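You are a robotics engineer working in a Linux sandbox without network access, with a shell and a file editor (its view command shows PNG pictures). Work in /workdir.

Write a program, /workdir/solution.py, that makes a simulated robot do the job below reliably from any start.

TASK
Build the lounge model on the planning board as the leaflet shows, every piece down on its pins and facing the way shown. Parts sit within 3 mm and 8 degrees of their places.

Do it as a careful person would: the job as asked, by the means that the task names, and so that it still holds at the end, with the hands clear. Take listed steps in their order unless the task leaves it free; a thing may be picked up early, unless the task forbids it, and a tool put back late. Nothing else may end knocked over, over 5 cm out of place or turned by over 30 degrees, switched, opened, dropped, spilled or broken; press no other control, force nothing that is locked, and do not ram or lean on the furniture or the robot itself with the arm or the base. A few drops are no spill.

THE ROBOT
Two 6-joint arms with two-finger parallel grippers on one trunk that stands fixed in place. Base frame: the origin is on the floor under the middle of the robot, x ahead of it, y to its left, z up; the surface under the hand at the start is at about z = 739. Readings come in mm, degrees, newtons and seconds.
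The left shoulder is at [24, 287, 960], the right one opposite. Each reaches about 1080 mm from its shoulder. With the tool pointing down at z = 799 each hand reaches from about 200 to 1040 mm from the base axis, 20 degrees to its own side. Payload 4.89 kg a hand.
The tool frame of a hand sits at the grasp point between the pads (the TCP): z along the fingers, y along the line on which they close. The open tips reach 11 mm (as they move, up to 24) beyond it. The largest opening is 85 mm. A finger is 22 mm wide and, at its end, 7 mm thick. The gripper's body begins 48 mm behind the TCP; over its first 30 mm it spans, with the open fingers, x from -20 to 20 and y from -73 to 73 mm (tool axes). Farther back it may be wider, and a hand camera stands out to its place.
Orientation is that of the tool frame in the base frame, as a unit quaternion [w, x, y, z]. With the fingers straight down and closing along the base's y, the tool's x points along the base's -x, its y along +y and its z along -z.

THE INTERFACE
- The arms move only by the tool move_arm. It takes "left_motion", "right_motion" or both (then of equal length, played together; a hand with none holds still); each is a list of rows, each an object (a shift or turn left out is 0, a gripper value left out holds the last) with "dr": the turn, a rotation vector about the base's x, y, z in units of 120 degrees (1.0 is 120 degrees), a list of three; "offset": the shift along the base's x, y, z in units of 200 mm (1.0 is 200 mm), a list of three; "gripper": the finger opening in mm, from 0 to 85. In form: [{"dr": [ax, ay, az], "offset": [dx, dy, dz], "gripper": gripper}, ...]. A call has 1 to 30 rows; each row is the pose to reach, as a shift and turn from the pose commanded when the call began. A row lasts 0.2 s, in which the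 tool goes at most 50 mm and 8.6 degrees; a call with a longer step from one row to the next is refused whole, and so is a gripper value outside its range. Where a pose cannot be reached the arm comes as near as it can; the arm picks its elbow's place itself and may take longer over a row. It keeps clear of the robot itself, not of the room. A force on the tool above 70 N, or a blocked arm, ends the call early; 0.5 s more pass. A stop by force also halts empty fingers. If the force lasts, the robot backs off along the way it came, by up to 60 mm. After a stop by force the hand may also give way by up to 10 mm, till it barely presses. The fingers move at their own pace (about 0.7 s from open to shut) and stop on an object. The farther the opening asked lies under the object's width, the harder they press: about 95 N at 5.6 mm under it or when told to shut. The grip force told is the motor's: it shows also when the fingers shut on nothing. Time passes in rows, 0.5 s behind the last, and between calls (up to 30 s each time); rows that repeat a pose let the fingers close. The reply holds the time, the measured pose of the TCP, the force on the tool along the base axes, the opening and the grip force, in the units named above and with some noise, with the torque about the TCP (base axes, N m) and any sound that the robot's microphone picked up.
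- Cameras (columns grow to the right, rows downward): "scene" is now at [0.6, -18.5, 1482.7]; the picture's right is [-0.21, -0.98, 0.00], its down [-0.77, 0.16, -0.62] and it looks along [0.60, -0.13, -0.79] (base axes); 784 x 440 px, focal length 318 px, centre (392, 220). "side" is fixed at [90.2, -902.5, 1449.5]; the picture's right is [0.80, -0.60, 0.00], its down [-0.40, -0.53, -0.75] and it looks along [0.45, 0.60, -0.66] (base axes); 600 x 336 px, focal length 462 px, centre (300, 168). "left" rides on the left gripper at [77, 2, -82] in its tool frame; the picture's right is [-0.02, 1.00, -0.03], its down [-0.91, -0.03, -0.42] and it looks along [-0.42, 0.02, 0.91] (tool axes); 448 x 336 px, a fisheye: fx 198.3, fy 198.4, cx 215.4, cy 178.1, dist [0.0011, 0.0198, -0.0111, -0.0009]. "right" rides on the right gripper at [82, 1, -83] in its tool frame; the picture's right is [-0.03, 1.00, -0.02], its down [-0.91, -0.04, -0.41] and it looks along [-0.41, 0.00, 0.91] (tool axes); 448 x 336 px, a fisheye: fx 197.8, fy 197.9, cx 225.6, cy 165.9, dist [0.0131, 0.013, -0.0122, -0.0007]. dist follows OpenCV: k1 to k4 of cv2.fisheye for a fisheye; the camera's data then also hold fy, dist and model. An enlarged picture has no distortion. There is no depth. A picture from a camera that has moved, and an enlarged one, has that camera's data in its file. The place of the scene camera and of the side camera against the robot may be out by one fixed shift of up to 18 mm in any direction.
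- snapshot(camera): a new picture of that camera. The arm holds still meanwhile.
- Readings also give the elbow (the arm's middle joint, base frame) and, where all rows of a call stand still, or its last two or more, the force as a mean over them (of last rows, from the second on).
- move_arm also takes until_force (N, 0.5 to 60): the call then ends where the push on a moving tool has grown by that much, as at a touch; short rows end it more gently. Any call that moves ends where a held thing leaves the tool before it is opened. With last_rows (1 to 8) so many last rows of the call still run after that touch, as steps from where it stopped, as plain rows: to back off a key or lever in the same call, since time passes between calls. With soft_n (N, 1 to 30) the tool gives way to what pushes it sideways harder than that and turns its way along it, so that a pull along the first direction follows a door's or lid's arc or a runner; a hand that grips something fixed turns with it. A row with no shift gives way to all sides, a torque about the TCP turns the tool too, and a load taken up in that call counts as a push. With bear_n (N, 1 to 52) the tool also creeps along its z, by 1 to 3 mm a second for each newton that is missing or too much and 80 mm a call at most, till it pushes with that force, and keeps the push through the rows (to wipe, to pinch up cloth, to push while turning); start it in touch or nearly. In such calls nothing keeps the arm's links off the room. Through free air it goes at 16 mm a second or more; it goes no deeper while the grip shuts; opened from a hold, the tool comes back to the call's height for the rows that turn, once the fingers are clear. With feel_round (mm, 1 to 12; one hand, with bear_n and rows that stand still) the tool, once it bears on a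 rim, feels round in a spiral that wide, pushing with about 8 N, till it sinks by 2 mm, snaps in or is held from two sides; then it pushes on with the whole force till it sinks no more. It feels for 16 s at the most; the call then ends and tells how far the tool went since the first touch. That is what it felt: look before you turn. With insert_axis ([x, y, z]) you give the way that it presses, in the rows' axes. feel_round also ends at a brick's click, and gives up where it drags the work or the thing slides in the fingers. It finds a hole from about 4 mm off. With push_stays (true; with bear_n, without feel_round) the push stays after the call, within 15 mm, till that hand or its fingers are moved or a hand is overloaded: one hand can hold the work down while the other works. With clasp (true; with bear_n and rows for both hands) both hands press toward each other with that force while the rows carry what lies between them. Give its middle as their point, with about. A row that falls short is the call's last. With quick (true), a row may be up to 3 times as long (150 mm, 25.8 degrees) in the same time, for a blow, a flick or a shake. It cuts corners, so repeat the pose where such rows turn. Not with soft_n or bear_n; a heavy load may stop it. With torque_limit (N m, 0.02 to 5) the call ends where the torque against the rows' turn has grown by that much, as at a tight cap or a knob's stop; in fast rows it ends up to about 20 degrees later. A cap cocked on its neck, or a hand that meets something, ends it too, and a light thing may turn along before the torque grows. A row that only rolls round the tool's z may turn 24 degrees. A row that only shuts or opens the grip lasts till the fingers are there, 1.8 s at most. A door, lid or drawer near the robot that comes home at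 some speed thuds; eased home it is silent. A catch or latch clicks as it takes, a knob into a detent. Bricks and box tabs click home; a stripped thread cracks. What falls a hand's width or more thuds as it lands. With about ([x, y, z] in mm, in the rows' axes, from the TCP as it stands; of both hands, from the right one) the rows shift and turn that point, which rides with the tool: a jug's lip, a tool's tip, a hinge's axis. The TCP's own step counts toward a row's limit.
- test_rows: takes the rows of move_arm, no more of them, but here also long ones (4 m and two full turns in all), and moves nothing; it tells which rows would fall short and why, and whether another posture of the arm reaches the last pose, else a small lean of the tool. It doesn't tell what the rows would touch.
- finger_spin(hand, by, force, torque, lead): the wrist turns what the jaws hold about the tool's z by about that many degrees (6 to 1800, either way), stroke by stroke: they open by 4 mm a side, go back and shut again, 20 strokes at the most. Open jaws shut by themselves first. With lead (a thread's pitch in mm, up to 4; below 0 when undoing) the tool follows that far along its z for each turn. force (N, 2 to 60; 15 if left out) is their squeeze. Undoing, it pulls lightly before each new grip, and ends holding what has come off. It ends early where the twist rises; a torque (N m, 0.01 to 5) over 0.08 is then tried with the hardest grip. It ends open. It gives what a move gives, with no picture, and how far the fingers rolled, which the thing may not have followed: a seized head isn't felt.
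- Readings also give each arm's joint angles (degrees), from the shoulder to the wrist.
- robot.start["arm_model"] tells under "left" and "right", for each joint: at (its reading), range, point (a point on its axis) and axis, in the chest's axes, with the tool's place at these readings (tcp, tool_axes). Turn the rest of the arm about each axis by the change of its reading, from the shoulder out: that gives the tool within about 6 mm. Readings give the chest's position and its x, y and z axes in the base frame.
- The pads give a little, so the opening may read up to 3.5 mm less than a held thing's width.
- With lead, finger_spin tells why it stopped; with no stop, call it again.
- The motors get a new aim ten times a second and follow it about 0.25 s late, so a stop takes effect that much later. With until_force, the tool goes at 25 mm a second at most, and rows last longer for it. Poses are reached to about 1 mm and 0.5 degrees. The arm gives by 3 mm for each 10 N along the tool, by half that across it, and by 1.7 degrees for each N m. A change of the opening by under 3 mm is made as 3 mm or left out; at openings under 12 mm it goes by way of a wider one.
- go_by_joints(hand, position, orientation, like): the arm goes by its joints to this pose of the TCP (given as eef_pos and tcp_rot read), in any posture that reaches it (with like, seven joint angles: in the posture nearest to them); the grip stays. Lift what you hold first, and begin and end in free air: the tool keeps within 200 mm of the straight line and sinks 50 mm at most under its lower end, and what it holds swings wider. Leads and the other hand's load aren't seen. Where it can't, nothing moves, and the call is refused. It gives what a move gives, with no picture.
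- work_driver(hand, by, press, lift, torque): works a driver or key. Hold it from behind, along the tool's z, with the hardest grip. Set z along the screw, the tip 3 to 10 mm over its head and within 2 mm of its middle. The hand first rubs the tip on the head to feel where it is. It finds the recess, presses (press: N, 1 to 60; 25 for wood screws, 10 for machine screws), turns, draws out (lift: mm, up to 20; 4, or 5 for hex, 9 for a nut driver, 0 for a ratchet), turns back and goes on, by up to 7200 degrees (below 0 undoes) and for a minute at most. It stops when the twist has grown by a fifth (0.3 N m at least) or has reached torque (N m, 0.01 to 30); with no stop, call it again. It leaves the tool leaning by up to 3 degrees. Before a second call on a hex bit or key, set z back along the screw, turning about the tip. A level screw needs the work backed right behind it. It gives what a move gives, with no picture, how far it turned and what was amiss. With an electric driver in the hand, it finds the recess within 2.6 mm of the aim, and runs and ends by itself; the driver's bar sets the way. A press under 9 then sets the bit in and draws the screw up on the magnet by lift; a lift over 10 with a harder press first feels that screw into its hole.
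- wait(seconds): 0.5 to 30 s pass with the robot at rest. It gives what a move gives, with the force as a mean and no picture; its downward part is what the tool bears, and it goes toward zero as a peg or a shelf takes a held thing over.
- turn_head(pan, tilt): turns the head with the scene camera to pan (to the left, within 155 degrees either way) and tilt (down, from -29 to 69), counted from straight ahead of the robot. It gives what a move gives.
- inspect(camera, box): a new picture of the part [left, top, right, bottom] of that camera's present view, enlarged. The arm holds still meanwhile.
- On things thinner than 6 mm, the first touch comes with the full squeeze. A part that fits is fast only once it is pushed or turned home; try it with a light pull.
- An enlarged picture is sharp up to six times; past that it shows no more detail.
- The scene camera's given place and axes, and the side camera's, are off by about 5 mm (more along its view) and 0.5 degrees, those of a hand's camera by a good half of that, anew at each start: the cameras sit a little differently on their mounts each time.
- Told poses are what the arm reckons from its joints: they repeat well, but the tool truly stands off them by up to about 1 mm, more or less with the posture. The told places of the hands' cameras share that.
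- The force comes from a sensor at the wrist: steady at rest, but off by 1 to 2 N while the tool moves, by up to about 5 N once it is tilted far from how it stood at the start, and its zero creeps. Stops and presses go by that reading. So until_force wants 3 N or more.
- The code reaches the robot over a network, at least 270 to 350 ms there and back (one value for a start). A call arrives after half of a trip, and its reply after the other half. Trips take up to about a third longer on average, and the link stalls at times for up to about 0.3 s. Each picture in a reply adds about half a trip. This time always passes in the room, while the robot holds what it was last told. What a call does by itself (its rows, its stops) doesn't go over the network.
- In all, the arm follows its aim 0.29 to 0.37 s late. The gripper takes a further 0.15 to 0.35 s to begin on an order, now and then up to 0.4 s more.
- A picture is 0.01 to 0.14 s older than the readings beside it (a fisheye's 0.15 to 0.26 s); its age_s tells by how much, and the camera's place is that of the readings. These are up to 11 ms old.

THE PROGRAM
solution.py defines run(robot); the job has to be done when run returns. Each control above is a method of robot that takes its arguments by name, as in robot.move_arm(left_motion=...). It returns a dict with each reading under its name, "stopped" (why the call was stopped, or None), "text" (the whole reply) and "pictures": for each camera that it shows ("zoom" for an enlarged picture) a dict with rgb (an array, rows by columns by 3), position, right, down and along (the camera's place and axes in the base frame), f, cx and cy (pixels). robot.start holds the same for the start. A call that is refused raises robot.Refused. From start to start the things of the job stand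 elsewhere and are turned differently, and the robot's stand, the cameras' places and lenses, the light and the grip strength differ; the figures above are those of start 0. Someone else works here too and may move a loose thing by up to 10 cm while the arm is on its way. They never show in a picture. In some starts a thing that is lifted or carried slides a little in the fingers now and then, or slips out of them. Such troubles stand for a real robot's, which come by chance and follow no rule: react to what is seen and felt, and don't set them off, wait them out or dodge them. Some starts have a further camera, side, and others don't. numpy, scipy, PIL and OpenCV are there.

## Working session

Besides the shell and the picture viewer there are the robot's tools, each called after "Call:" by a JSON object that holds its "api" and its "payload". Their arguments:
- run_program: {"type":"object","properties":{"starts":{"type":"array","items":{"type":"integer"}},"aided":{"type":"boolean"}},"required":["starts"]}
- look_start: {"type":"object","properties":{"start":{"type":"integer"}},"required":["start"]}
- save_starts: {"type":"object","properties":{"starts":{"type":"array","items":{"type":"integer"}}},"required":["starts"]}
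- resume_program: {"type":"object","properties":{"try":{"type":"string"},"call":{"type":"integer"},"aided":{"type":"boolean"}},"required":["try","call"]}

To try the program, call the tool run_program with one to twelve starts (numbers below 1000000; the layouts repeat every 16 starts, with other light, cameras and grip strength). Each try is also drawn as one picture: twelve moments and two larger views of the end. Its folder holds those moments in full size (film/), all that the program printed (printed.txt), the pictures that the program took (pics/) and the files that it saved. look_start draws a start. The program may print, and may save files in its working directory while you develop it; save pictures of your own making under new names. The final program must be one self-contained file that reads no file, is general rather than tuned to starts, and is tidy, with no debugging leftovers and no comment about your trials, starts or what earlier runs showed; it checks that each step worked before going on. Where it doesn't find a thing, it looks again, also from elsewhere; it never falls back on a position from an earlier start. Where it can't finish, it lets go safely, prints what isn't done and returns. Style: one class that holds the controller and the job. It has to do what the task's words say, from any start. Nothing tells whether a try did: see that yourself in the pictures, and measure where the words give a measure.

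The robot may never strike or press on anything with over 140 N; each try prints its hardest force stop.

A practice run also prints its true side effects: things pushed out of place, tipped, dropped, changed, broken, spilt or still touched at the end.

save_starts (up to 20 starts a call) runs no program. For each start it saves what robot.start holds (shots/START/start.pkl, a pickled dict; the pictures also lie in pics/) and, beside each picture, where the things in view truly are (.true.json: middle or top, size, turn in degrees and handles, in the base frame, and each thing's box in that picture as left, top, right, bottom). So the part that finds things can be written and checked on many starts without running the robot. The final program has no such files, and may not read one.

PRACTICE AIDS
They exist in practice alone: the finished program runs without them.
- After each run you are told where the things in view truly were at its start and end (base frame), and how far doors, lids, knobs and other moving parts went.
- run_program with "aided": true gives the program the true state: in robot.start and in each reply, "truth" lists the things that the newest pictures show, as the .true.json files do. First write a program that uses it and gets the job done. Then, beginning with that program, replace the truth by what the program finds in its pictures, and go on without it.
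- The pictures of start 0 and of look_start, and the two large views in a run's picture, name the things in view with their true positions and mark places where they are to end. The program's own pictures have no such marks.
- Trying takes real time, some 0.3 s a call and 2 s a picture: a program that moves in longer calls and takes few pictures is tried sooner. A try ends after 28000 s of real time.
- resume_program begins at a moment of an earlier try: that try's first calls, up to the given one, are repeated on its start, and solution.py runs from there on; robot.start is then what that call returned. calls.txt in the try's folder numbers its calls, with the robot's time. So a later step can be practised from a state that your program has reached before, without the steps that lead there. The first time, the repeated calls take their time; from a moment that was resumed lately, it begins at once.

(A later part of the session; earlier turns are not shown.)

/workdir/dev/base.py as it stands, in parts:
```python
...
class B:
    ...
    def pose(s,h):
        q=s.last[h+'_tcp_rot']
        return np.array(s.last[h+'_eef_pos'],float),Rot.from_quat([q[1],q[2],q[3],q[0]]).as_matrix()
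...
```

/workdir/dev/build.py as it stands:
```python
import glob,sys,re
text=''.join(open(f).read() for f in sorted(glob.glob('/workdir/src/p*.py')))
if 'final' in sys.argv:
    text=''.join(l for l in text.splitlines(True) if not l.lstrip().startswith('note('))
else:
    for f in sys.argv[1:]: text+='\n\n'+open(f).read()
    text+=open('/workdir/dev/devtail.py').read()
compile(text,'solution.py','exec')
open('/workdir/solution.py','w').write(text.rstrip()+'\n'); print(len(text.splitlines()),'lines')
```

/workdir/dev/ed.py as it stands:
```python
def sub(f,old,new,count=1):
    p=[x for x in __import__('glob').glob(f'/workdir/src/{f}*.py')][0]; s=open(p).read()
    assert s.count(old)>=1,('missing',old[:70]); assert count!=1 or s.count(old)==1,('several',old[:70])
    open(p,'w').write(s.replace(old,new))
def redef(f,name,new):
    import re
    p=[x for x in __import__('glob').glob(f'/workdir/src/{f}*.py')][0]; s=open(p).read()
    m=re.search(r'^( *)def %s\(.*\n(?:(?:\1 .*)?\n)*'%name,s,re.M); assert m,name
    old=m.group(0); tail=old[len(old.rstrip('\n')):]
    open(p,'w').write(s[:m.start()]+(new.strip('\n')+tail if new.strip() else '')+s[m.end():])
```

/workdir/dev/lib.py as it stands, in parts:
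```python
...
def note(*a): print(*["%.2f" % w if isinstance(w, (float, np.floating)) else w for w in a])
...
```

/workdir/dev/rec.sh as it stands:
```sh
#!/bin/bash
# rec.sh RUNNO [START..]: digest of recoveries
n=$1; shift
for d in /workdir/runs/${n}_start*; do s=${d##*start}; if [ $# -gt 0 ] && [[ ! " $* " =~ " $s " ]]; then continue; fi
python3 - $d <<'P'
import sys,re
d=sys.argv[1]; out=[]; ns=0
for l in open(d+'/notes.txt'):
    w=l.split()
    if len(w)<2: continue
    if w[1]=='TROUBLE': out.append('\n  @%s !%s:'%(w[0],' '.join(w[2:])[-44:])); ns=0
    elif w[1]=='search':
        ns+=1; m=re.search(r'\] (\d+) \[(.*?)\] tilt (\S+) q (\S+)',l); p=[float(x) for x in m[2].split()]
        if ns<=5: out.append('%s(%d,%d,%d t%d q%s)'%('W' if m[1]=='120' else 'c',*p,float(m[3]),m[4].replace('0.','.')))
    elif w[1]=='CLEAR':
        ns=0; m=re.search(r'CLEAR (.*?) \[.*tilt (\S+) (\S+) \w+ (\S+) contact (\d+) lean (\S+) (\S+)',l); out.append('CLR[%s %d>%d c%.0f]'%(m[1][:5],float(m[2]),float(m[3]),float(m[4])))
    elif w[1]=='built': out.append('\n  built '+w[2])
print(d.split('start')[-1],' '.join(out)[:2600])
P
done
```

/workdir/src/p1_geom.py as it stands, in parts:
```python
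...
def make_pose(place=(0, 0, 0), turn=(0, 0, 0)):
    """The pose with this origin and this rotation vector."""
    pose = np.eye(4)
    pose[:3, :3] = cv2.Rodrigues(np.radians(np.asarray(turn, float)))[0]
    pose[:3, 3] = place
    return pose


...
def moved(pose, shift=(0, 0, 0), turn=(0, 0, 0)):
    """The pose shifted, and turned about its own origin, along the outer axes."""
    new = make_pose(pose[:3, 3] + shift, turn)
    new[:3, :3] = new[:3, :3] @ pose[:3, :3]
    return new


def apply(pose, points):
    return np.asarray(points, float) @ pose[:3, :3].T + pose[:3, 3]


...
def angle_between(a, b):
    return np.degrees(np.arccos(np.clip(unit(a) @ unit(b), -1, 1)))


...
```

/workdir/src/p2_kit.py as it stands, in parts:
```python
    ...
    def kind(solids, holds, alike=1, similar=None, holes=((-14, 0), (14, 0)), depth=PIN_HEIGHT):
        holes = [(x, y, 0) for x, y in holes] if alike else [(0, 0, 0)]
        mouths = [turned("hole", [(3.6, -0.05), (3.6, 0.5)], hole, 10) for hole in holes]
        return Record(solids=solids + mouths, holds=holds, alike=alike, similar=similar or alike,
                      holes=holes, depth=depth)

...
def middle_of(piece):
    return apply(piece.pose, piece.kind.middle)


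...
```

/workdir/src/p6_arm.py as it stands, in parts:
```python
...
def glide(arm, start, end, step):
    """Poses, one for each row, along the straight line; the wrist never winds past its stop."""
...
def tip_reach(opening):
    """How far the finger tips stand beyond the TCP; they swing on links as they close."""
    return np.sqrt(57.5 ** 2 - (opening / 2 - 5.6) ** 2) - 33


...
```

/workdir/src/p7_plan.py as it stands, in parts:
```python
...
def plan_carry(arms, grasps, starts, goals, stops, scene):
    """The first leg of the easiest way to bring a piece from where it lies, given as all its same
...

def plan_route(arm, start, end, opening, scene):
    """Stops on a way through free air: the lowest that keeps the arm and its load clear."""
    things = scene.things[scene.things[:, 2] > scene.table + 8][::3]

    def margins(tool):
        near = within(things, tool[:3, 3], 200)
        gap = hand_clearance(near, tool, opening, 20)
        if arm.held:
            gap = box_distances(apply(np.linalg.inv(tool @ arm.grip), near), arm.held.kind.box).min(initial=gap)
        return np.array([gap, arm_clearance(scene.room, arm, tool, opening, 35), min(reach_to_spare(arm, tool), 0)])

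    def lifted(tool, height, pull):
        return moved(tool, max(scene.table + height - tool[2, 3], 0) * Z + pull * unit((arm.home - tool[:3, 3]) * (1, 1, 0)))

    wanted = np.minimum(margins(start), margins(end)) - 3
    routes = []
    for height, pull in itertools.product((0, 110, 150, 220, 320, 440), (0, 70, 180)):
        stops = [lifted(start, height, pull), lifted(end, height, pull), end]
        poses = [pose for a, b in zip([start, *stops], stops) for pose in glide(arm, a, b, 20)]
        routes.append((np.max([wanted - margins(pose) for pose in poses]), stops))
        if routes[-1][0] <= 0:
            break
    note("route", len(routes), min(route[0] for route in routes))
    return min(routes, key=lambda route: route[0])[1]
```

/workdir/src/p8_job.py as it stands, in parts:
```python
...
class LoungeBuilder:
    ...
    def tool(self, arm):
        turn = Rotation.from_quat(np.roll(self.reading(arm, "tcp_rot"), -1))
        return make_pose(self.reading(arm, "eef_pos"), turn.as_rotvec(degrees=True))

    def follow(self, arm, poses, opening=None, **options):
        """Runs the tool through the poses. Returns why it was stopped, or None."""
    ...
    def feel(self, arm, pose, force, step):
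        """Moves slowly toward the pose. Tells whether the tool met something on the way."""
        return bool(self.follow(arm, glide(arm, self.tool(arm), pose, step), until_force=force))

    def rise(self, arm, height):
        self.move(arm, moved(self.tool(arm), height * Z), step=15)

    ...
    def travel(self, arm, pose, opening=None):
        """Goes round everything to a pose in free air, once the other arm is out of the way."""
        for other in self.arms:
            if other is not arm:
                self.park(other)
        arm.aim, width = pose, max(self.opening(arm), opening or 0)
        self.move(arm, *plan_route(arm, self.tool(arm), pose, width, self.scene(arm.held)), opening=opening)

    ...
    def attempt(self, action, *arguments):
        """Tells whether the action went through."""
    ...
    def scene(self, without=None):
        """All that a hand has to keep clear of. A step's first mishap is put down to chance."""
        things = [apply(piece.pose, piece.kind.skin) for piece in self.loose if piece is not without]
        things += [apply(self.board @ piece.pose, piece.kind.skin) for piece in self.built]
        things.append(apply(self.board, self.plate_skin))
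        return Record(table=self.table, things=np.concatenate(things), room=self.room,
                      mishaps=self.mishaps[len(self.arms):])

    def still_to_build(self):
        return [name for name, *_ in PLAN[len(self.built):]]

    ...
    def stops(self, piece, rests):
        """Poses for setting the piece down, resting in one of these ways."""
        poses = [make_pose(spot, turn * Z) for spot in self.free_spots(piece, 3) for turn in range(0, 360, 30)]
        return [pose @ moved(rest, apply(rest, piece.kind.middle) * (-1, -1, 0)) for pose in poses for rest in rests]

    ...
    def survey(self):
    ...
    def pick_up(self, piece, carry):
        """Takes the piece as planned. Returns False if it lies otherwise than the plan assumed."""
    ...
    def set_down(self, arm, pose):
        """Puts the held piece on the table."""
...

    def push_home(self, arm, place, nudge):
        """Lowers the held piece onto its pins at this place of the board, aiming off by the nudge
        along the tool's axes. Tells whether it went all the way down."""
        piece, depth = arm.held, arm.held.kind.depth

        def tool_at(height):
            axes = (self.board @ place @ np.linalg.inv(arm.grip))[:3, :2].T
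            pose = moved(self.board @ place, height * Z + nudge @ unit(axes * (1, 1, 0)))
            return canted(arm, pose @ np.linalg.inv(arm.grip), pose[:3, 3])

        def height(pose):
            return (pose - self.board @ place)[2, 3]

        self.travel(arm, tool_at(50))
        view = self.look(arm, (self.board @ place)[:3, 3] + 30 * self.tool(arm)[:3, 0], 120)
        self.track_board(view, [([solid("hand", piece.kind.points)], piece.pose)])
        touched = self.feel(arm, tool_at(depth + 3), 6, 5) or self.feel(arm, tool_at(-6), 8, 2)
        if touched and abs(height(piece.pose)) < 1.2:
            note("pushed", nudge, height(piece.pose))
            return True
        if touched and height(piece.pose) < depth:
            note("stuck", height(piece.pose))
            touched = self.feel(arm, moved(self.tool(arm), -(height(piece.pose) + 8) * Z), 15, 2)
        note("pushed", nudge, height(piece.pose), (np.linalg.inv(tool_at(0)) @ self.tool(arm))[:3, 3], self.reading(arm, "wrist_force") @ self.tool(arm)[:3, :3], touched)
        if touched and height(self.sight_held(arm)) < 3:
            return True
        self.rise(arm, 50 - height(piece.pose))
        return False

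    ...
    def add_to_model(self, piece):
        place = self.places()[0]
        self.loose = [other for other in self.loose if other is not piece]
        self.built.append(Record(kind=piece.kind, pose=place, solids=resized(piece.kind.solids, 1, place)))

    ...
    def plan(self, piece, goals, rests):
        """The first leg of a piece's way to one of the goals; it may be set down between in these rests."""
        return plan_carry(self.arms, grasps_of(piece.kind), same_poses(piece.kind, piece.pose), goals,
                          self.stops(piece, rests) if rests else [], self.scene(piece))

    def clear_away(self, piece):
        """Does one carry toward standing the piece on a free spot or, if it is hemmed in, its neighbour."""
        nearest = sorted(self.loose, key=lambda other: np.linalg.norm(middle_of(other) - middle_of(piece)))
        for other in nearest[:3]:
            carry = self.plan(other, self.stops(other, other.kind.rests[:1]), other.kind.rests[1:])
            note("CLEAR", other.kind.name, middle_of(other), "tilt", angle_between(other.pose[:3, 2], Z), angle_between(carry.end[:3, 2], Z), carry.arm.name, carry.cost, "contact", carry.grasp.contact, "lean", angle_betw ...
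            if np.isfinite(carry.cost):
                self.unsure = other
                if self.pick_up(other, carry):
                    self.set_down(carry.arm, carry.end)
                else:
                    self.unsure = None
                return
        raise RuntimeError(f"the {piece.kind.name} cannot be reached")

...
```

```bash
cd /workdir/dev && export OMP_NUM_THREADS=1 OPENBLAS_NUM_THREADS=1 && python3 - <<'E'
from ed import *
sub('p7','''def plan_route(''','''def plan_drag(arms, piece, scene):
    """A carry that slides a piece toward open space, with the shut fingers set on top of it."""
    skin = apply(piece.pose, piece.kind.skin)
    top = skin[(skin[:, 2] - 0.3 * np.linalg.norm((skin - middle_of(piece))[:, :2], axis=1)).argmax()]
    fingers = np.linalg.inv(piece.pose) @ make_pose(top + tip_reach(0) * Z, 180 * Y)
    touches = [Record(pose=fingers @ make_pose(turn=turn * Z), width=0, cost=0) for turn in range(0, 360, 10)]
    obstacles = np.r_[scene.things, scene.room]
    obstacles = KDTree(obstacles[obstacles[:, 2] > skin[:, 2].min() + 3])

    def openness(shift):
        return sum(np.sqrt(min(obstacles.query(skin + share * shift)[0].min(), 20)) for share in (0.25, 0.5, 0.75, 1))

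    shift = max((apply(make_pose(turn=turn * Z), 25 * X) for turn in range(0, 360, 15)), key=openness)
    return plan_carry(arms, touches, [piece.pose], [moved(piece.pose, shift)], [], scene)


def plan_route(''')
redef('p8','clear_away','''
    def clear_away(self, piece):
        """Does one carry toward standing a fallen or hemmed-in piece on a free spot."""
        carry = self.plan(piece, self.stops(piece, piece.kind.rests[:1]), piece.kind.rests[1:])
        note("CLEAR", piece.kind.name, middle_of(piece), "tilt", angle_between(piece.pose[:3, 2], Z), angle_between(carry.end[:3, 2], Z), carry.arm.name, carry.cost, "contact", carry.grasp.contact, "lean", angle_between((carry.start @ carry.grasp.pose)[:3, 2], -Z), angle_between((carry.end @ carry.grasp.pose)[:3, 2], -Z))
        self.unsure = piece
        if not np.isfinite(carry.cost):
            self.drag(piece)
        elif self.pick_up(piece, carry):
            self.set_down(carry.arm, carry.end)
        else:
            self.unsure = None
''')
sub('p8','''    def push_home(self''','''    def drag(self, piece):
        """Slides a piece out from where the fingers cannot get round it."""
        carry = plan_drag(self.arms, piece, self.scene(piece))
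        note("drag", (carry.end - carry.start)[:2, 3], carry.cost)
        if not np.isfinite(carry.cost):
            raise RuntimeError(f"the {piece.kind.name} cannot be reached")
        arm, touch = carry.arm, carry.start @ carry.grasp.pose
        self.travel(arm, moved(touch, 60 * Z), 0)
        if self.feel(arm, moved(touch, 5 * Z), 5, 5) or self.feel(arm, moved(touch, -6 * Z), 3, 1):
            end = moved(self.tool(arm), (carry.end - carry.start)[:3, 3])
            self.follow(arm, glide(arm, self.tool(arm), end, 2), bear_n=4, soft_n=4)
        self.rise(arm, 70)

    def push_home(self''')
E
cat > probe15.py <<'E'
class Resumed(LoungeBuilder):
    def open_eyes(self):
        for arm in self.arms: self.rise(arm, 40)
        super().open_eyes()

    def measure_board(self, overview):
        super().measure_board(overview)
        for _ in range(10): self.add_to_model(Record(kind=self.kit[self.still_to_build()[0]]))

    def build(self):
        self.survey()
        self.unsure = Record(kind=self.kit["backrest"], pose=make_pose((708, 29, 800)))
        for _ in range(14):
            self.attempt(self.advance)
            if len(self.built) > 10: break


def run(robot):
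    Resumed(robot).run()
E
python3 build.py probe15.py; sed -n '358,361p' ../runs/014_start156/calls.txt | cut -c1-120
```

```text
1833 lines
358 818.1 s move_arm
359 819.8 s move_arm
360 824.9 s move_arm
361 825.2 s inspect
```

Call:
{"api": "resume_program", "payload": {"try": "014_start156", "call": 360, "aided": true}}

```text
start 156: the program ran to its end; ended at 1186 s after 159 calls; force stops 0; side effects: none; picture: runs/015_start156/film.png
truly, at the start (base frame, mm): planning board middle [700.0, -61.0, 764.0], turned -78.0 degrees; model seat middle [716.0, 179.0, 762.0], turned 119.0 degrees; model backrest middle [788.0, -429.0, 759.0], turned -3.0 degrees; model seat middle [502.0, 167.0, 762.0], turned 170.0 degrees; model corner backrest middle [470.0, 104.0, 759.0], turned 160.0 degrees; model backrest middle [649.0, -384.0, 759.0], turned 50.0 degrees; model seat middle [606.0, -344.0, 762.0], turned 180.0 degrees; model backrest middle [470.0, -479.0, 759.0], turned -178.0 degrees; model table top middle [587.0, 180.0, 752.0], turned 86.0 degrees; model seat middle [811.0, -347.0, 762.0], turned 102.0 degrees; model backrest middle [654.0, -483.0, 759.0], turned -70.0 degrees; model corner seat middle [861.0, 173.0, 762.0], turned -160.0 degrees; model lamp stand middle [788.0, -508.0, 787.0], turned -178.0 degrees; model armrest middle [371.0, -395.0, 766.0], turned 28.0 degrees; model armrest middle [532.0, -115.0, 766.0], turned -58.0 degrees; model table frame middle [806.0, 415.0, 761.0], turned -126.0 degrees
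truly, at the end (base frame, mm): planning board middle [700.0, -61.0, 764.0], turned -78.0 degrees; model seat middle [702.0, 71.0, 783.0], turned 12.0 degrees; model backrest middle [699.0, 89.0, 806.0], turned 12.0 degrees; model seat middle [650.0, 61.0, 783.0], turned 12.0 degrees; model corner backrest middle [755.0, 82.0, 806.0], turned -78.0 degrees; model backrest middle [793.0, -17.0, 806.0], turned 102.0 degrees; model seat middle [765.0, 30.0, 783.0], turned -78.0 degrees; model backrest middle [470.0, -479.0, 759.0], turned -178.0 degrees; model table top middle [587.0, 180.0, 752.0], turned 86.0 degrees; model seat middle [776.0, -21.0, 783.0], turned -78.0 degrees; model backrest middle [783.0, 34.0, 806.0], turned 102.0 degrees; model corner seat middle [755.0, 82.0, 783.0], turned -78.0 degrees; model lamp stand middle [788.0, -508.0, 787.0], turned -178.0 degrees; model armrest middle [616.0, 53.0, 787.0], turned 102.0 degrees; model armrest middle [784.0, -56.0, 787.0], turned 12.0 degrees; model table frame middle [806.0, 415.0, 761.0], turned -126.0 degrees
Not done: backrest, table frame, table top, pouffe, sideboard, armchair, lamp stand, lamp shade.
real 354 cpu 112 calls 159
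```

```bash
cd /workdir/dev && ./rec.sh 015; grep -E " drag| search" ../runs/015_start156/notes.txt | cut -c1-130; python3 build.py; cp -r ../src ../bak/src_015
```

```text
156 c(707,30,28 t91 q.57) CLR[backr 91>0 cinf] c(689,12,28 t90 q.69) CLR[backr 90>0 c9] c(479,-200,14 t0 q.83) 
  built 11
96 search backrest [708.    29.   812.85] 30 [707.4   30.23  28.86] tilt 91.96 q 0.57
96 drag [-17.68 -17.68] 1.10
114 search backrest [707.4   30.23 774.53] 30 [689.06  12.21  28.81] tilt 90.84 q 0.69
141 search backrest [ 480.   -200.    758.52] 30 [ 479.59 -200.08   14.1 ] tilt 0.16 q 0.83
1812 lines
```

Call:
{"api": "run_program", "payload": {"starts": [158,159,160,161,162,163,164,165,166,167,168,169]}}

```text
start 158: the program ran to its end; ended at 1081 s after 449 calls; force stops 0; side effects: none; picture: runs/016_start158/film.png
truly, at the start (base frame, mm): planning board middle [824.0, -124.0, 757.0], turned -105.0 degrees; model seat middle [672.0, 294.0, 755.0], turned 109.0 degrees; model backrest middle [738.0, -466.0, 752.0], turned 64.0 degrees; model seat middle [809.0, -362.0, 755.0], turned 148.0 degrees; model corner backrest middle [946.0, 60.0, 752.0], turned -48.0 degrees; model backrest middle [728.0, -344.0, 752.0], turned 69.0 degrees; model seat middle [797.0, 292.0, 755.0], turned 102.0 degrees; model backrest middle [858.0, 372.0, 752.0], turned -136.0 degrees; model table top middle [813.0, 187.0, 744.0], turned -28.0 degrees; model seat middle [669.0, 34.0, 755.0], turned -155.0 degrees; model backrest middle [916.0, -540.0, 752.0], turned 170.0 degrees; model corner seat middle [844.0, -473.0, 755.0], turned 76.0 degrees; model lamp stand middle [572.0, -358.0, 779.0], turned 62.0 degrees; model armrest middle [616.0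, -171.0, 759.0], turned -55.0 degrees; model armrest middle [552.0, -512.0, 759.0], turned -89.0 degrees; model table frame middle [613.0, -399.0, 754.0], turned 170.0 degrees
truly, at the end (base frame, mm): planning board middle [824.0, -124.0, 757.0], turned -105.0 degrees; model seat middle [833.0, 4.0, 775.0], turned -15.0 degrees; model backrest middle [838.0, 21.0, 797.0], turned -15.0 degrees; model seat middle [908.0, -123.0, 775.0], turned -105.0 degrees; model corner backrest middle [934.0, -22.0, 797.0], turned -105.0 degrees; model backrest middle [924.0, -128.0, 797.0], turned 75.0 degrees; model seat middle [884.0, -9.0, 775.0], turned -15.0 degrees; model backrest middle [888.0, 8.0, 797.0], turned 165.0 degrees; model table top middle [826.0, -87.0, 788.0], turned 75.0 degrees; model seat middle [921.0, -73.0, 775.0], turned -105.0 degrees; model backrest middle [938.0, -77.0, 797.0], turned -105.0 degrees; model corner seat middle [934.0, -22.0, 775.0], turned -105.0 degrees; model lamp stand middle [758.0, 24.0, 799.0], turned 83.0 degrees; model armrest middle [800.0, 13.0, 779.0], turned 75.0 degrees; model armrest middle [898.0, -157.0, 779.0], turned -15.0 degrees; model table frame middle [825.0, -87.0, 774.0], turned -105.0 degrees
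Setback: the table top does not seem to sit in its place.
Setback: the sideboard is not where it was.
The lounge is built.
real 1124 cpu 177 calls 449

start 159: the program ran to its end; ended at 879 s after 385 calls; force stops 0; side effects: none; picture: runs/016_start159/film.png
truly, at the start (base frame, mm): planning board middle [773.0, -63.0, 754.0], turned -91.0 degrees; model seat middle [666.0, 394.0, 753.0], turned -142.0 degrees; model backrest middle [597.0, -484.0, 750.0], turned -136.0 degrees; model seat middle [557.0, 278.0, 753.0], turned 144.0 degrees; model corner backrest middle [714.0, 146.0, 750.0], turned -169.0 degrees; model backrest middle [664.0, -471.0, 750.0], turned -24.0 degrees; model seat middle [756.0, 230.0, 753.0], turned 174.0 degrees; model backrest middle [553.0, -532.0, 750.0], turned -112.0 degrees; model table top middle [886.0, 269.0, 743.0], turned -13.0 degrees; model seat middle [653.0, 265.0, 753.0], turned 60.0 degrees; model backrest middle [833.0, -344.0, 750.0], turned 33.0 degrees; model corner seat middle [472.0, 96.0, 753.0], turned -100.0 degrees; model lamp stand middle [885.0, -615.0, 775.0], turned -127.0 degrees; model armrest middle [898.0, 409.0, 756.0], turned -120.0 degrees; model armrest middle [713.0, -353.0, 756.0], turned 119.0 degrees; model table frame middle [528.0, -238.0, 752.0], turned -127.0 degrees
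truly, at the end (base frame, mm): planning board middle [773.0, -63.0, 754.0], turned -91.0 degrees; model seat middle [753.0, 54.0, 771.0], turned -1.0 degrees; model backrest middle [802.0, 70.0, 792.0], turned 179.0 degrees; model seat middle [802.0, 54.0, 771.0], turned -1.0 degrees; model corner backrest middle [850.0, 53.0, 792.0], turned -91.0 degrees; model backrest middle [866.0, 5.0, 792.0], turned 90.0 degrees; model seat middle [849.0, -43.0, 771.0], turned -91.0 degrees; model backrest middle [754.0, 71.0, 792.0], turned -1.0 degrees; model table top middle [767.0, -30.0, 783.0], turned -91.0 degrees; model seat middle [849.0, 5.0, 771.0], turned -91.0 degrees; model backrest middle [865.0, -43.0, 792.0], turned 90.0 degrees; model corner seat middle [850.0, 53.0, 771.0], turned -91.0 degrees; model lamp stand middle [680.0, 55.0, 793.0], turned -74.0 degrees; model armrest middle [721.0, 55.0, 775.0], turned 89.0 degrees; model armrest middle [848.0, -75.0, 775.0], turned 180.0 degrees; model table frame middle [766.0, -30.0, 770.0], turned -91.0 degrees
Setback: the seat is not where it was.
The lounge is built.
real 869 cpu 108 calls 385

start 160: the program ran to its end; ended at 888 s after 393 calls; force stops 0; side effects: none; picture: runs/016_start160/film.png
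truly, at the start (base frame, mm): planning board middle [565.0, -112.0, 756.0], turned 173.0 degrees; model seat middle [483.0, 132.0, 755.0], turned 134.0 degrees; model backrest middle [736.0, -537.0, 752.0], turned 123.0 degrees; model seat middle [573.0, 325.0, 755.0], turned 131.0 degrees; model corner backrest middle [663.0, -600.0, 752.0], turned 149.0 degrees; model backrest middle [578.0, -322.0, 752.0], turned 92.0 degrees; model seat middle [917.0, 184.0, 755.0], turned 75.0 degrees; model backrest middle [546.0, -386.0, 752.0], turned 133.0 degrees; model table top middle [395.0, 348.0, 744.0], turned 30.0 degrees; model seat middle [698.0, 267.0, 755.0], turned -93.0 degrees; model backrest middle [867.0, -402.0, 752.0], turned 33.0 degrees; model corner seat middle [697.0, 117.0, 755.0], turned 141.0 degrees; model lamp stand middle [571.0, -534.0, 778.0], turned -76.0 degrees; model armrest middle [765.0, -605.0, 758.0], turned -2.0 degrees; model armrest middle [612.0, -420.0, 758.0], turned 1.0 degrees; model table frame middle [580.0, 143.0, 754.0], turned -145.0 degrees
truly, at the end (base frame, mm): planning board middle [565.0, -112.0, 756.0], turned 173.0 degrees; model seat middle [627.0, -199.0, 774.0], turned 173.0 degrees; model backrest middle [574.0, -210.0, 796.0], turned 173.0 degrees; model seat middle [577.0, -193.0, 774.0], turned 173.0 degrees; model corner backrest middle [677.0, -206.0, 796.0], turned 173.0 degrees; model backrest middle [701.0, -157.0, 796.0], turned -97.0 degrees; model seat middle [690.0, -104.0, 774.0], turned -97.0 degrees; model backrest middle [625.0, -217.0, 796.0], turned 174.0 degrees; model table top middle [600.0, -109.0, 787.0], turned -7.0 degrees; model seat middle [684.0, -155.0, 774.0], turned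 -98.0 degrees; model backrest middle [707.0, -107.0, 796.0], turned 83.0 degrees; model corner seat middle [678.0, -205.0, 774.0], turned 173.0 degrees; model lamp stand middle [699.0, -27.0, 798.0], turned -12.0 degrees; model armrest middle [694.0, -70.0, 778.0], turned -7.0 degrees; model armrest middle [543.0, -189.0, 778.0], turned 83.0 degrees; model table frame middle [600.0, -108.0, 773.0], turned 173.0 degrees
Setback: the table top slipped out of the fingers.
The lounge is built.
real 928 cpu 127 calls 393

start 161: the program ran to its end; ended at 963 s after 399 calls; force stops 0; side effects: none; picture: runs/016_start161/film.png
truly, at the start (base frame, mm): planning board middle [715.0, 121.0, 753.0], turned -89.0 degrees; model seat middle [747.0, -265.0, 752.0], turned 96.0 degrees; model backrest middle [836.0, -314.0, 749.0], turned -151.0 degrees; model seat middle [676.0, 379.0, 752.0], turned 114.0 degrees; model corner backrest middle [742.0, 574.0, 749.0], turned 171.0 degrees; model backrest middle [846.0, -130.0, 749.0], turned 12.0 degrees; model seat middle [484.0, 43.0, 752.0], turned -29.0 degrees; model backrest middle [856.0, -187.0, 749.0], turned 77.0 degrees; model table top middle [571.0, 580.0, 741.0], turned -117.0 degrees; model seat middle [588.0, 427.0, 752.0], turned 84.0 degrees; model backrest middle [508.0, 222.0, 749.0], turned 103.0 degrees; model corner seat middle [753.0, 429.0, 752.0], turned -135.0 degrees; model lamp stand middle [462.0, -41.0, 776.0], turned -100.0 degrees; model armrest middle [678.0, -224.0, 755.0], turned 88.0 degrees; model armrest middle [555.0, -210.0, 755.0], turned -81.0 degrees; model table frame middle [543.0, 332.0, 751.0], turned 22.0 degrees
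truly, at the end (base frame, mm): planning board middle [716.0, 121.0, 753.0], turned -89.0 degrees; model seat middle [690.0, 247.0, 772.0], turned 1.0 degrees; model backrest middle [690.0, 265.0, 794.0], turned 1.0 degrees; model seat middle [742.0, 248.0, 772.0], turned 1.0 degrees; model corner backrest middle [796.0, 249.0, 794.0], turned -89.0 degrees; model backrest middle [815.0, 144.0, 794.0], turned 91.0 degrees; model seat middle [796.0, 197.0, 772.0], turned -89.0 degrees; model backrest middle [742.0, 266.0, 794.0], turned 1.0 degrees; model table top middle [706.0, 156.0, 785.0], turned -89.0 degrees; model seat middle [797.0, 144.0, 772.0], turned -89.0 degrees; model backrest middle [813.0, 197.0, 794.0], turned 91.0 degrees; model corner seat middle [795.0, 249.0, 772.0], turned -89.0 degrees; model lamp stand middle [611.0, 246.0, 796.0], turned -64.0 degrees; model armrest middle [655.0, 247.0, 776.0], turned 91.0 degrees; model armrest middle [797.0, 110.0, 776.0], turned 1.0 degrees; model table frame middle [707.0, 156.0, 771.0], turned -89.0 degrees
Setback: the table frame is not where it was.
The lounge is built.
real 999 cpu 150 calls 399

start 162: the program ran to its end; ended at 1139 s after 474 calls; force stops 0; side effects: none; picture: runs/016_start162/film.png
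truly, at the start (base frame, mm): planning board middle [710.0, 52.0, 747.0], turned -79.0 degrees; model seat middle [450.0, 165.0, 746.0], turned -166.0 degrees; model backrest middle [421.0, -218.0, 743.0], turned 125.0 degrees; model seat middle [729.0, 300.0, 746.0], turned -13.0 degrees; model corner backrest middle [880.0, -281.0, 743.0], turned -147.0 degrees; model backrest middle [508.0, -87.0, 743.0], turned 2.0 degrees; model seat middle [700.0, 453.0, 746.0], turned 39.0 degrees; model backrest middle [538.0, 288.0, 743.0], turned 84.0 degrees; model table top middle [488.0, 514.0, 735.0], turned -45.0 degrees; model seat middle [499.0, 400.0, 746.0], turned -25.0 degrees; model backrest middle [769.0, -200.0, 743.0], turned -94.0 degrees; model corner seat middle [635.0, 345.0, 746.0], turned -30.0 degrees; model lamp stand middle [794.0, -136.0, 768.0], turned -121.0 degrees; model armrest middle [481.0, 36.0, 749.0], turned -98.0 degrees; model armrest middle [815.0, -297.0, 749.0], turned -115.0 degrees; model table frame middle [669.0, -350.0, 745.0], turned -88.0 degrees
truly, at the end (base frame, mm): planning board middle [710.0, 52.0, 747.0], turned -79.0 degrees; model seat middle [666.0, 166.0, 765.0], turned 10.0 degrees; model backrest middle [712.0, 191.0, 786.0], turned -170.0 degrees; model seat middle [773.0, 135.0, 765.0], turned -79.0 degrees; model corner backrest middle [764.0, 184.0, 786.0], turned -80.0 degrees; model backrest middle [790.0, 139.0, 786.0], turned -80.0 degrees; model seat middle [782.0, 87.0, 765.0], turned -80.0 degrees; model backrest middle [799.0, 90.0, 786.0], turned 101.0 degrees; model table top middle [697.0, 83.0, 777.0], turned 101.0 degrees; model seat middle [715.0, 175.0, 765.0], turned 10.0 degrees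; model backrest middle [663.0, 182.0, 786.0], turned -170.0 degrees; model corner seat middle [764.0, 184.0, 765.0], turned -80.0 degrees; model lamp stand middle [592.0, 153.0, 788.0], turned -93.0 degrees; model armrest middle [789.0, 54.0, 768.0], turned -170.0 degrees; model armrest middle [633.0, 160.0, 768.0], turned -80.0 degrees; model table frame middle [697.0, 83.0, 764.0], turned 101.0 degrees
Setback: the table top slipped out of the fingers.
Setback: the table top is not where it was.
The lounge is built.
real 1278 cpu 241 calls 474

start 163: the program ran to its end; ended at 858 s after 377 calls; force stops 0; side effects: none; picture: runs/016_start163/film.png
truly, at the start (base frame, mm): planning board middle [509.0, -134.0, 751.0], turned -2.0 degrees; model seat middle [677.0, 22.0, 749.0], turned -84.0 degrees; model backrest middle [715.0, 189.0, 747.0], turned -142.0 degrees; model seat middle [608.0, 322.0, 749.0], turned -15.0 degrees; model corner backrest middle [923.0, -368.0, 747.0], turned -108.0 degrees; model backrest middle [686.0, -282.0, 747.0], turned 14.0 degrees; model seat middle [679.0, -532.0, 749.0], turned -24.0 degrees; model backrest middle [523.0, -581.0, 747.0], turned -127.0 degrees; model table top middle [765.0, 319.0, 739.0], turned 8.0 degrees; model seat middle [640.0, 107.0, 749.0], turned -168.0 degrees; model backrest middle [638.0, -375.0, 747.0], turned 111.0 degrees; model corner seat middle [817.0, -51.0, 749.0], turned 124.0 degrees; model lamp stand middle [758.0, -32.0, 771.0], turned -7.0 degrees; model armrest middle [745.0, -373.0, 753.0], turned -121.0 degrees; model armrest middle [759.0, -183.0, 753.0], turned -166.0 degrees; model table frame middle [396.0, 220.0, 748.0], turned 0.0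 degrees
truly, at the end (base frame, mm): planning board middle [509.0, -134.0, 751.0], turned -2.0 degrees; model seat middle [392.0, -151.0, 768.0], turned 88.0 degrees; model backrest middle [445.0, -40.0, 789.0], turned 178.0 degrees; model seat middle [492.0, -59.0, 768.0], turned -2.0 degrees; model corner backrest middle [395.0, -54.0, 789.0], turned -3.0 degrees; model backrest middle [492.0, -42.0, 789.0], turned -2.0 degrees; model seat middle [444.0, -57.0, 768.0], turned -2.0 degrees; model backrest middle [375.0, -151.0, 789.0], turned -92.0 degrees; model table top middle [476.0, -140.0, 780.0], turned -2.0 degrees; model seat middle [393.0, -103.0, 768.0], turned 88.0 degrees; model backrest middle [377.0, -102.0, 789.0], turned -92.0 degrees; model corner seat middle [395.0, -55.0, 768.0], turned -3.0 degrees; model lamp stand middle [389.0, -224.0, 790.0], turned -8.0 degrees; model armrest middle [390.0, -183.0, 771.0], turned 177.0 degrees; model armrest middle [524.0, -60.0, 771.0], turned -92.0 degrees; model table frame middle [477.0, -141.0, 767.0], turned -2.0 degrees
The lounge is built.
real 828 cpu 95 calls 377

start 164: the program ran to its end; ended at 912 s after 394 calls; force stops 0; side effects: none; picture: runs/016_start164/film.png
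truly, at the start (base frame, mm): planning board middle [696.0, 39.0, 747.0], turned -165.0 degrees; model seat middle [860.0, 501.0, 746.0], turned 111.0 degrees; model backrest middle [595.0, -143.0, 743.0], turned 36.0 degrees; model seat middle [769.0, -200.0, 746.0], turned -106.0 degrees; model corner backrest middle [657.0, 292.0, 743.0], turned -111.0 degrees; model backrest middle [503.0, -131.0, 743.0], turned 171.0 degrees; model seat middle [853.0, 247.0, 746.0], turned 58.0 degrees; model backrest middle [963.0, -340.0, 743.0], turned -11.0 degrees; model table top middle [786.0, 302.0, 736.0], turned -123.0 degrees; model seat middle [700.0, 374.0, 746.0], turned 81.0 degrees; model backrest middle [608.0, -222.0, 743.0], turned 98.0 degrees; model corner seat middle [668.0, 527.0, 746.0], turned 91.0 degrees; model lamp stand middle [796.0, -125.0, 768.0], turned -55.0 degrees; model armrest middle [686.0, -368.0, 749.0], turned -173.0 degrees; model armrest middle [700.0, -132.0, 749.0], turned 49.0 degrees; model table frame middle [586.0, 380.0, 745.0], turned 85.0 degrees
truly, at the end (base frame, mm): planning board middle [695.0, 39.0, 747.0], turned -164.0 degrees; model seat middle [735.0, -27.0, 764.0], turned -164.0 degrees; model backrest middle [740.0, -42.0, 785.0], turned 16.0 degrees; model seat middle [781.0, -14.0, 764.0], turned -164.0 degrees; model corner backrest middle [827.0, -1.0, 785.0], turned -164.0 degrees; model backrest middle [785.0, -29.0, 785.0], turned -164.0 degrees; model seat middle [802.0, 92.0, 764.0], turned -74.0 degrees; model backrest middle [818.0, 96.0, 785.0], turned 106.0 degrees; model table top middle [725.0, 56.0, 776.0], turned -164.0 degrees; model seat middle [815.0, 46.0, 764.0], turned -73.0 degrees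; model backrest middle [830.0, 51.0, 785.0], turned 106.0 degrees; model corner seat middle [827.0, -1.0, 764.0], turned -164.0 degrees; model lamp stand middle [783.0, 162.0, 786.0], turned -40.0 degrees; model armrest middle [705.0, -35.0, 768.0], turned -74.0 degrees; model armrest middle [793.0, 123.0, 768.0], turned 16.0 degrees; model table frame middle [725.0, 55.0, 763.0], turned 16.0 degrees
Setback: the backrest is not where it was.
The lounge is built.
real 936 cpu 124 calls 394

start 165: the program ran to its end; ended at 1119 s after 464 calls; force stops 0; side effects: none; picture: runs/016_start165/film.png
truly, at the start (base frame, mm): planning board middle [639.0, -145.0, 753.0], turned -91.0 degrees; model seat middle [488.0, 207.0, 751.0], turned -150.0 degrees; model backrest middle [412.0, -125.0, 748.0], turned -76.0 degrees; model seat middle [650.0, 190.0, 751.0], turned 24.0 degrees; model corner backrest middle [401.0, -303.0, 748.0], turned 116.0 degrees; model backrest middle [920.0, -390.0, 748.0], turned -14.0 degrees; model seat middle [819.0, 200.0, 751.0], turned 102.0 degrees; model backrest middle [533.0, -510.0, 748.0], turned -65.0 degrees; model table top middle [672.0, 394.0, 740.0], turned -123.0 degrees; model seat middle [412.0, 97.0, 751.0], turned -25.0 degrees; model backrest middle [798.0, -171.0, 748.0], turned -93.0 degrees; model corner seat middle [721.0, 62.0, 751.0], turned 89.0 degrees; model lamp stand middle [492.0, -373.0, 777.0], turned 145.0 degrees; model armrest middle [679.0, -623.0, 755.0], turned 131.0 degrees; model armrest middle [709.0, -478.0, 755.0], turned -49.0 degrees; model table frame middle [470.0, 329.0, 750.0], turned -89.0 degrees
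truly, at the end (base frame, mm): planning board middle [639.0, -145.0, 753.0], turned -91.0 degrees; model seat middle [617.0, -11.0, 773.0], turned -1.0 degrees; model backrest middle [744.0, -68.0, 796.0], turned -91.0 degrees; model seat middle [725.0, -123.0, 773.0], turned -91.0 degrees; model corner backrest middle [727.0, -13.0, 796.0], turned -91.0 degrees; model backrest middle [672.0, 6.0, 796.0], turned -1.0 degrees; model seat middle [671.0, -12.0, 773.0], turned -1.0 degrees; model backrest middle [744.0, -124.0, 796.0], turned 89.0 degrees; model table top middle [631.0, -107.0, 786.0], turned -91.0 degrees; model seat middle [726.0, -68.0, 773.0], turned -91.0 degrees; model backrest middle [617.0, 7.0, 796.0], turned -1.0 degrees; model corner seat middle [727.0, -13.0, 773.0], turned -91.0 degrees; model lamp stand middle [533.0, -10.0, 798.0], turned -161.0 degrees; model armrest middle [724.0, -160.0, 777.0], turned 179.0 degrees; model armrest middle [580.0, -11.0, 777.0], turned 89.0 degrees; model table frame middle [631.0, -108.0, 772.0], turned -91.0 degrees
Setback: the backrest slipped out of the fingers.
Setback: the backrest is not where it was.
The lounge is built.
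real 1250 cpu 252 calls 464

start 166: the program ran to its end; ended at 1039 s after 445 calls; force stops 0; side effects: none; picture: runs/016_start166/film.png
truly, at the start (base frame, mm): planning board middle [625.0, -59.0, 766.0], turned -93.0 degrees; model seat middle [667.0, -490.0, 765.0], turned 70.0 degrees; model backrest middle [433.0, -471.0, 761.0], turned 8.0 degrees; model seat middle [596.0, 225.0, 765.0], turned 149.0 degrees; model corner backrest middle [564.0, -429.0, 761.0], turned 122.0 degrees; model backrest middle [390.0, 229.0, 761.0], turned -120.0 degrees; model seat middle [739.0, 181.0, 765.0], turned 106.0 degrees; model backrest middle [544.0, -535.0, 761.0], turned 130.0 degrees; model table top middle [479.0, 336.0, 753.0], turned 151.0 degrees; model seat middle [742.0, 304.0, 765.0], turned 87.0 degrees; model backrest middle [399.0, 0.0, 761.0], turned 111.0 degrees; model corner seat middle [615.0, 447.0, 765.0], turned -103.0 degrees; model lamp stand middle [424.0, -151.0, 790.0], turned 3.0 degrees; model armrest middle [725.0, -613.0, 768.0], turned -164.0 degrees; model armrest middle [557.0, -370.0, 768.0], turned 68.0 degrees; model table frame middle [304.0, 321.0, 764.0], turned -67.0 degrees
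truly, at the end (base frame, mm): planning board middle [625.0, -59.0, 766.0], turned -93.0 degrees; model seat middle [663.0, 75.0, 786.0], turned -3.0 degrees; model backrest middle [735.0, 16.0, 810.0], turned 87.0 degrees; model seat middle [716.0, 16.0, 786.0], turned -93.0 degrees; model corner backrest middle [719.0, 72.0, 810.0], turned -93.0 degrees; model backrest middle [664.0, 94.0, 810.0], turned 177.0 degrees; model seat middle [608.0, 78.0, 786.0], turned -4.0 degrees; model backrest middle [609.0, 97.0, 810.0], turned 177.0 degrees; model table top middle [618.0, -20.0, 800.0], turned 87.0 degrees; model seat middle [713.0, -39.0, 786.0], turned -93.0 degrees; model backrest middle [732.0, -40.0, 810.0], turned 87.0 degrees; model corner seat middle [719.0, 72.0, 786.0], turned -93.0 degrees; model lamp stand middle [523.0, 82.0, 812.0], turned 18.0 degrees; model armrest middle [711.0, -77.0, 790.0], turned 177.0 degrees; model armrest middle [570.0, 79.0, 790.0], turned 87.0 degrees; model table frame middle [618.0, -20.0, 785.0], turned -93.0 degrees
Setback: the table top does not seem to sit in its place.
The lounge is built.
real 1074 cpu 157 calls 445

start 167: the program ran to its end; ended at 941 s after 394 calls; force stops 0; side effects: none; picture: runs/016_start167/film.png
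truly, at the start (base frame, mm): planning board middle [600.0, -57.0, 761.0], turned 159.0 degrees; model seat middle [956.0, 387.0, 760.0], turned 80.0 degrees; model backrest middle [620.0, -279.0, 756.0], turned -171.0 degrees; model seat middle [626.0, 336.0, 760.0], turned 78.0 degrees; model corner backrest middle [793.0, -481.0, 756.0], turned -8.0 degrees; model backrest middle [497.0, -393.0, 756.0], turned 123.0 degrees; model seat middle [808.0, 159.0, 760.0], turned -151.0 degrees; model backrest middle [421.0, -319.0, 756.0], turned 8.0 degrees; model table top middle [749.0, 459.0, 749.0], turned -162.0 degrees; model seat middle [734.0, 344.0, 760.0], turned 63.0 degrees; model backrest middle [623.0, 204.0, 756.0], turned 111.0 degrees; model corner seat middle [450.0, -476.0, 760.0], turned 151.0 degrees; model lamp stand middle [864.0, -411.0, 784.0], turned -122.0 degrees; model armrest middle [846.0, -100.0, 763.0], turned 72.0 degrees; model armrest middle [545.0, -329.0, 763.0], turned 87.0 degrees; model table frame middle [750.0, -323.0, 758.0], turned 128.0 degrees
truly, at the end (base frame, mm): planning board middle [600.0, -57.0, 761.0], turned 159.0 degrees; model seat middle [643.0, -161.0, 780.0], turned 159.0 degrees; model backrest middle [636.0, -178.0, 803.0], turned 160.0 degrees; model seat middle [730.0, -80.0, 780.0], turned -111.0 degrees; model corner backrest middle [693.0, -180.0, 803.0], turned 160.0 degrees; model backrest middle [728.0, -137.0, 803.0], turned -111.0 degrees; model seat middle [711.0, -130.0, 780.0], turned -111.0 degrees; model backrest middle [586.0, -159.0, 803.0], turned -21.0 degrees; model table top middle [637.0, -62.0, 793.0], turned 160.0 degrees; model seat middle [593.0, -142.0, 780.0], turned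 160.0 degrees; model backrest middle [747.0, -87.0, 803.0], turned 70.0 degrees; model corner seat middle [692.0, -180.0, 780.0], turned 160.0 degrees; model lamp stand middle [758.0, -5.0, 805.0], turned -107.0 degrees; model armrest middle [742.0, -47.0, 784.0], turned 160.0 degrees; model armrest middle [559.0, -130.0, 784.0], turned -110.0 degrees; model table frame middle [637.0, -62.0, 779.0], turned 159.0 degrees
Setback: the seat is not where it was.
The lounge is built.
real 961 cpu 145 calls 394

start 168: the program ran to its end; ended at 1079 s after 445 calls; force stops 0; side effects: none; picture: runs/016_start168/film.png
truly, at the start (base frame, mm): planning board middle [854.0, -41.0, 760.0], turned -83.0 degrees; model seat middle [861.0, 393.0, 759.0], turned -92.0 degrees; model backrest middle [972.0, -234.0, 756.0], turned 51.0 degrees; model seat middle [1041.0, -291.0, 759.0], turned 24.0 degrees; model corner backrest middle [720.0, 230.0, 756.0], turned 167.0 degrees; model backrest middle [891.0, 285.0, 756.0], turned -76.0 degrees; model seat middle [668.0, 146.0, 759.0], turned 13.0 degrees; model backrest middle [650.0, -146.0, 756.0], turned -109.0 degrees; model table top middle [620.0, 377.0, 749.0], turned 83.0 degrees; model seat middle [1010.0, 350.0, 759.0], turned 168.0 degrees; model backrest middle [1039.0, -366.0, 756.0], turned -155.0 degrees; model corner seat middle [581.0, -31.0, 759.0], turned -6.0 degrees; model lamp stand middle [793.0, -323.0, 782.0], turned 141.0 degrees; model armrest middle [826.0, -281.0, 762.0], turned -175.0 degrees; model armrest middle [721.0, -355.0, 762.0], turned -88.0 degrees; model table frame middle [573.0, 58.0, 758.0], turned 9.0 degrees
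truly, at the end (base frame, mm): planning board middle [854.0, -41.0, 760.0], turned -83.0 degrees; model seat middle [928.0, -10.0, 778.0], turned -83.0 degrees; model backrest middle [869.0, 76.0, 795.0], turned 7.0 degrees; model seat middle [868.0, 82.0, 778.0], turned 7.0 degrees; model corner backrest middle [917.0, 89.0, 800.0], turned -83.0 degrees; model backrest middle [945.0, -8.0, 800.0], turned -83.0 degrees; model seat middle [923.0, 39.0, 778.0], turned -83.0 degrees; model backrest middle [939.0, 42.0, 800.0], turned -84.0 degrees; model table top middle [842.0, -8.0, 790.0], turned 97.0 degrees; model seat middle [817.0, 77.0, 778.0], turned 7.0 degrees; model backrest middle [815.0, 94.0, 800.0], turned -173.0 degrees; model corner seat middle [917.0, 89.0, 778.0], turned -83.0 degrees; model lamp stand middle [742.0, 68.0, 801.0], turned 163.0 degrees; model armrest middle [785.0, 73.0, 782.0], turned -83.0 degrees; model armrest middle [932.0, -43.0, 782.0], turned 6.0 degrees; model table frame middle [842.0, -8.0, 777.0], turned -83.0 degrees
Setback: the sideboard slipped out of the fingers.
The lounge is built.
real 1413 cpu 418 calls 445

start 169: the program ran to its end; ended at 842 s after 368 calls; force stops 0; side effects: none; picture: runs/016_start169/film.png
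truly, at the start (base frame, mm): planning board middle [703.0, -96.0, 756.0], turned -94.0 degrees; model seat middle [514.0, 207.0, 754.0], turned -10.0 degrees; model backrest middle [853.0, -407.0, 751.0], turned 100.0 degrees; model seat middle [518.0, 386.0, 754.0], turned 167.0 degrees; model corner backrest middle [579.0, 193.0, 751.0], turned 171.0 degrees; model backrest middle [598.0, -358.0, 751.0], turned -64.0 degrees; model seat middle [896.0, 222.0, 754.0], turned 129.0 degrees; model backrest middle [348.0, -207.0, 751.0], turned -161.0 degrees; model table top middle [644.0, 399.0, 743.0], turned -107.0 degrees; model seat middle [650.0, 250.0, 754.0], turned -159.0 degrees; model backrest middle [667.0, 129.0, 751.0], turned -75.0 degrees; model corner seat middle [386.0, -137.0, 754.0], turned -120.0 degrees; model lamp stand middle [608.0, -582.0, 778.0], turned -71.0 degrees; model armrest middle [453.0, -292.0, 758.0], turned 127.0 degrees; model armrest middle [461.0, -153.0, 758.0], turned 83.0 degrees; model table frame middle [542.0, -416.0, 753.0], turned 93.0 degrees
truly, at the end (base frame, mm): planning board middle [703.0, -96.0, 756.0], turned -94.0 degrees; model seat middle [789.0, -26.0, 774.0], turned -94.0 degrees; model backrest middle [688.0, 50.0, 797.0], turned -4.0 degrees; model seat middle [786.0, -79.0, 774.0], turned -94.0 degrees; model corner backrest middle [793.0, 26.0, 797.0], turned -94.0 degrees; model backrest middle [803.0, -80.0, 797.0], turned 86.0 degrees; model seat middle [740.0, 29.0, 774.0], turned -4.0 degrees; model backrest middle [807.0, -28.0, 797.0], turned -94.0 degrees; model table top middle [696.0, -60.0, 787.0], turned -94.0 degrees; model seat middle [688.0, 33.0, 774.0], turned -4.0 degrees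; model backrest middle [741.0, 47.0, 797.0], turned -4.0 degrees; model corner seat middle [793.0, 25.0, 774.0], turned -94.0 degrees; model lamp stand middle [608.0, 39.0, 798.0], turned -3.0 degrees; model armrest middle [783.0, -114.0, 778.0], turned 176.0 degrees; model armrest middle [652.0, 35.0, 778.0], turned 86.0 degrees; model table frame middle [697.0, -60.0, 773.0], turned -94.0 degrees
The lounge is built.
real 916 cpu 126 calls 368
```

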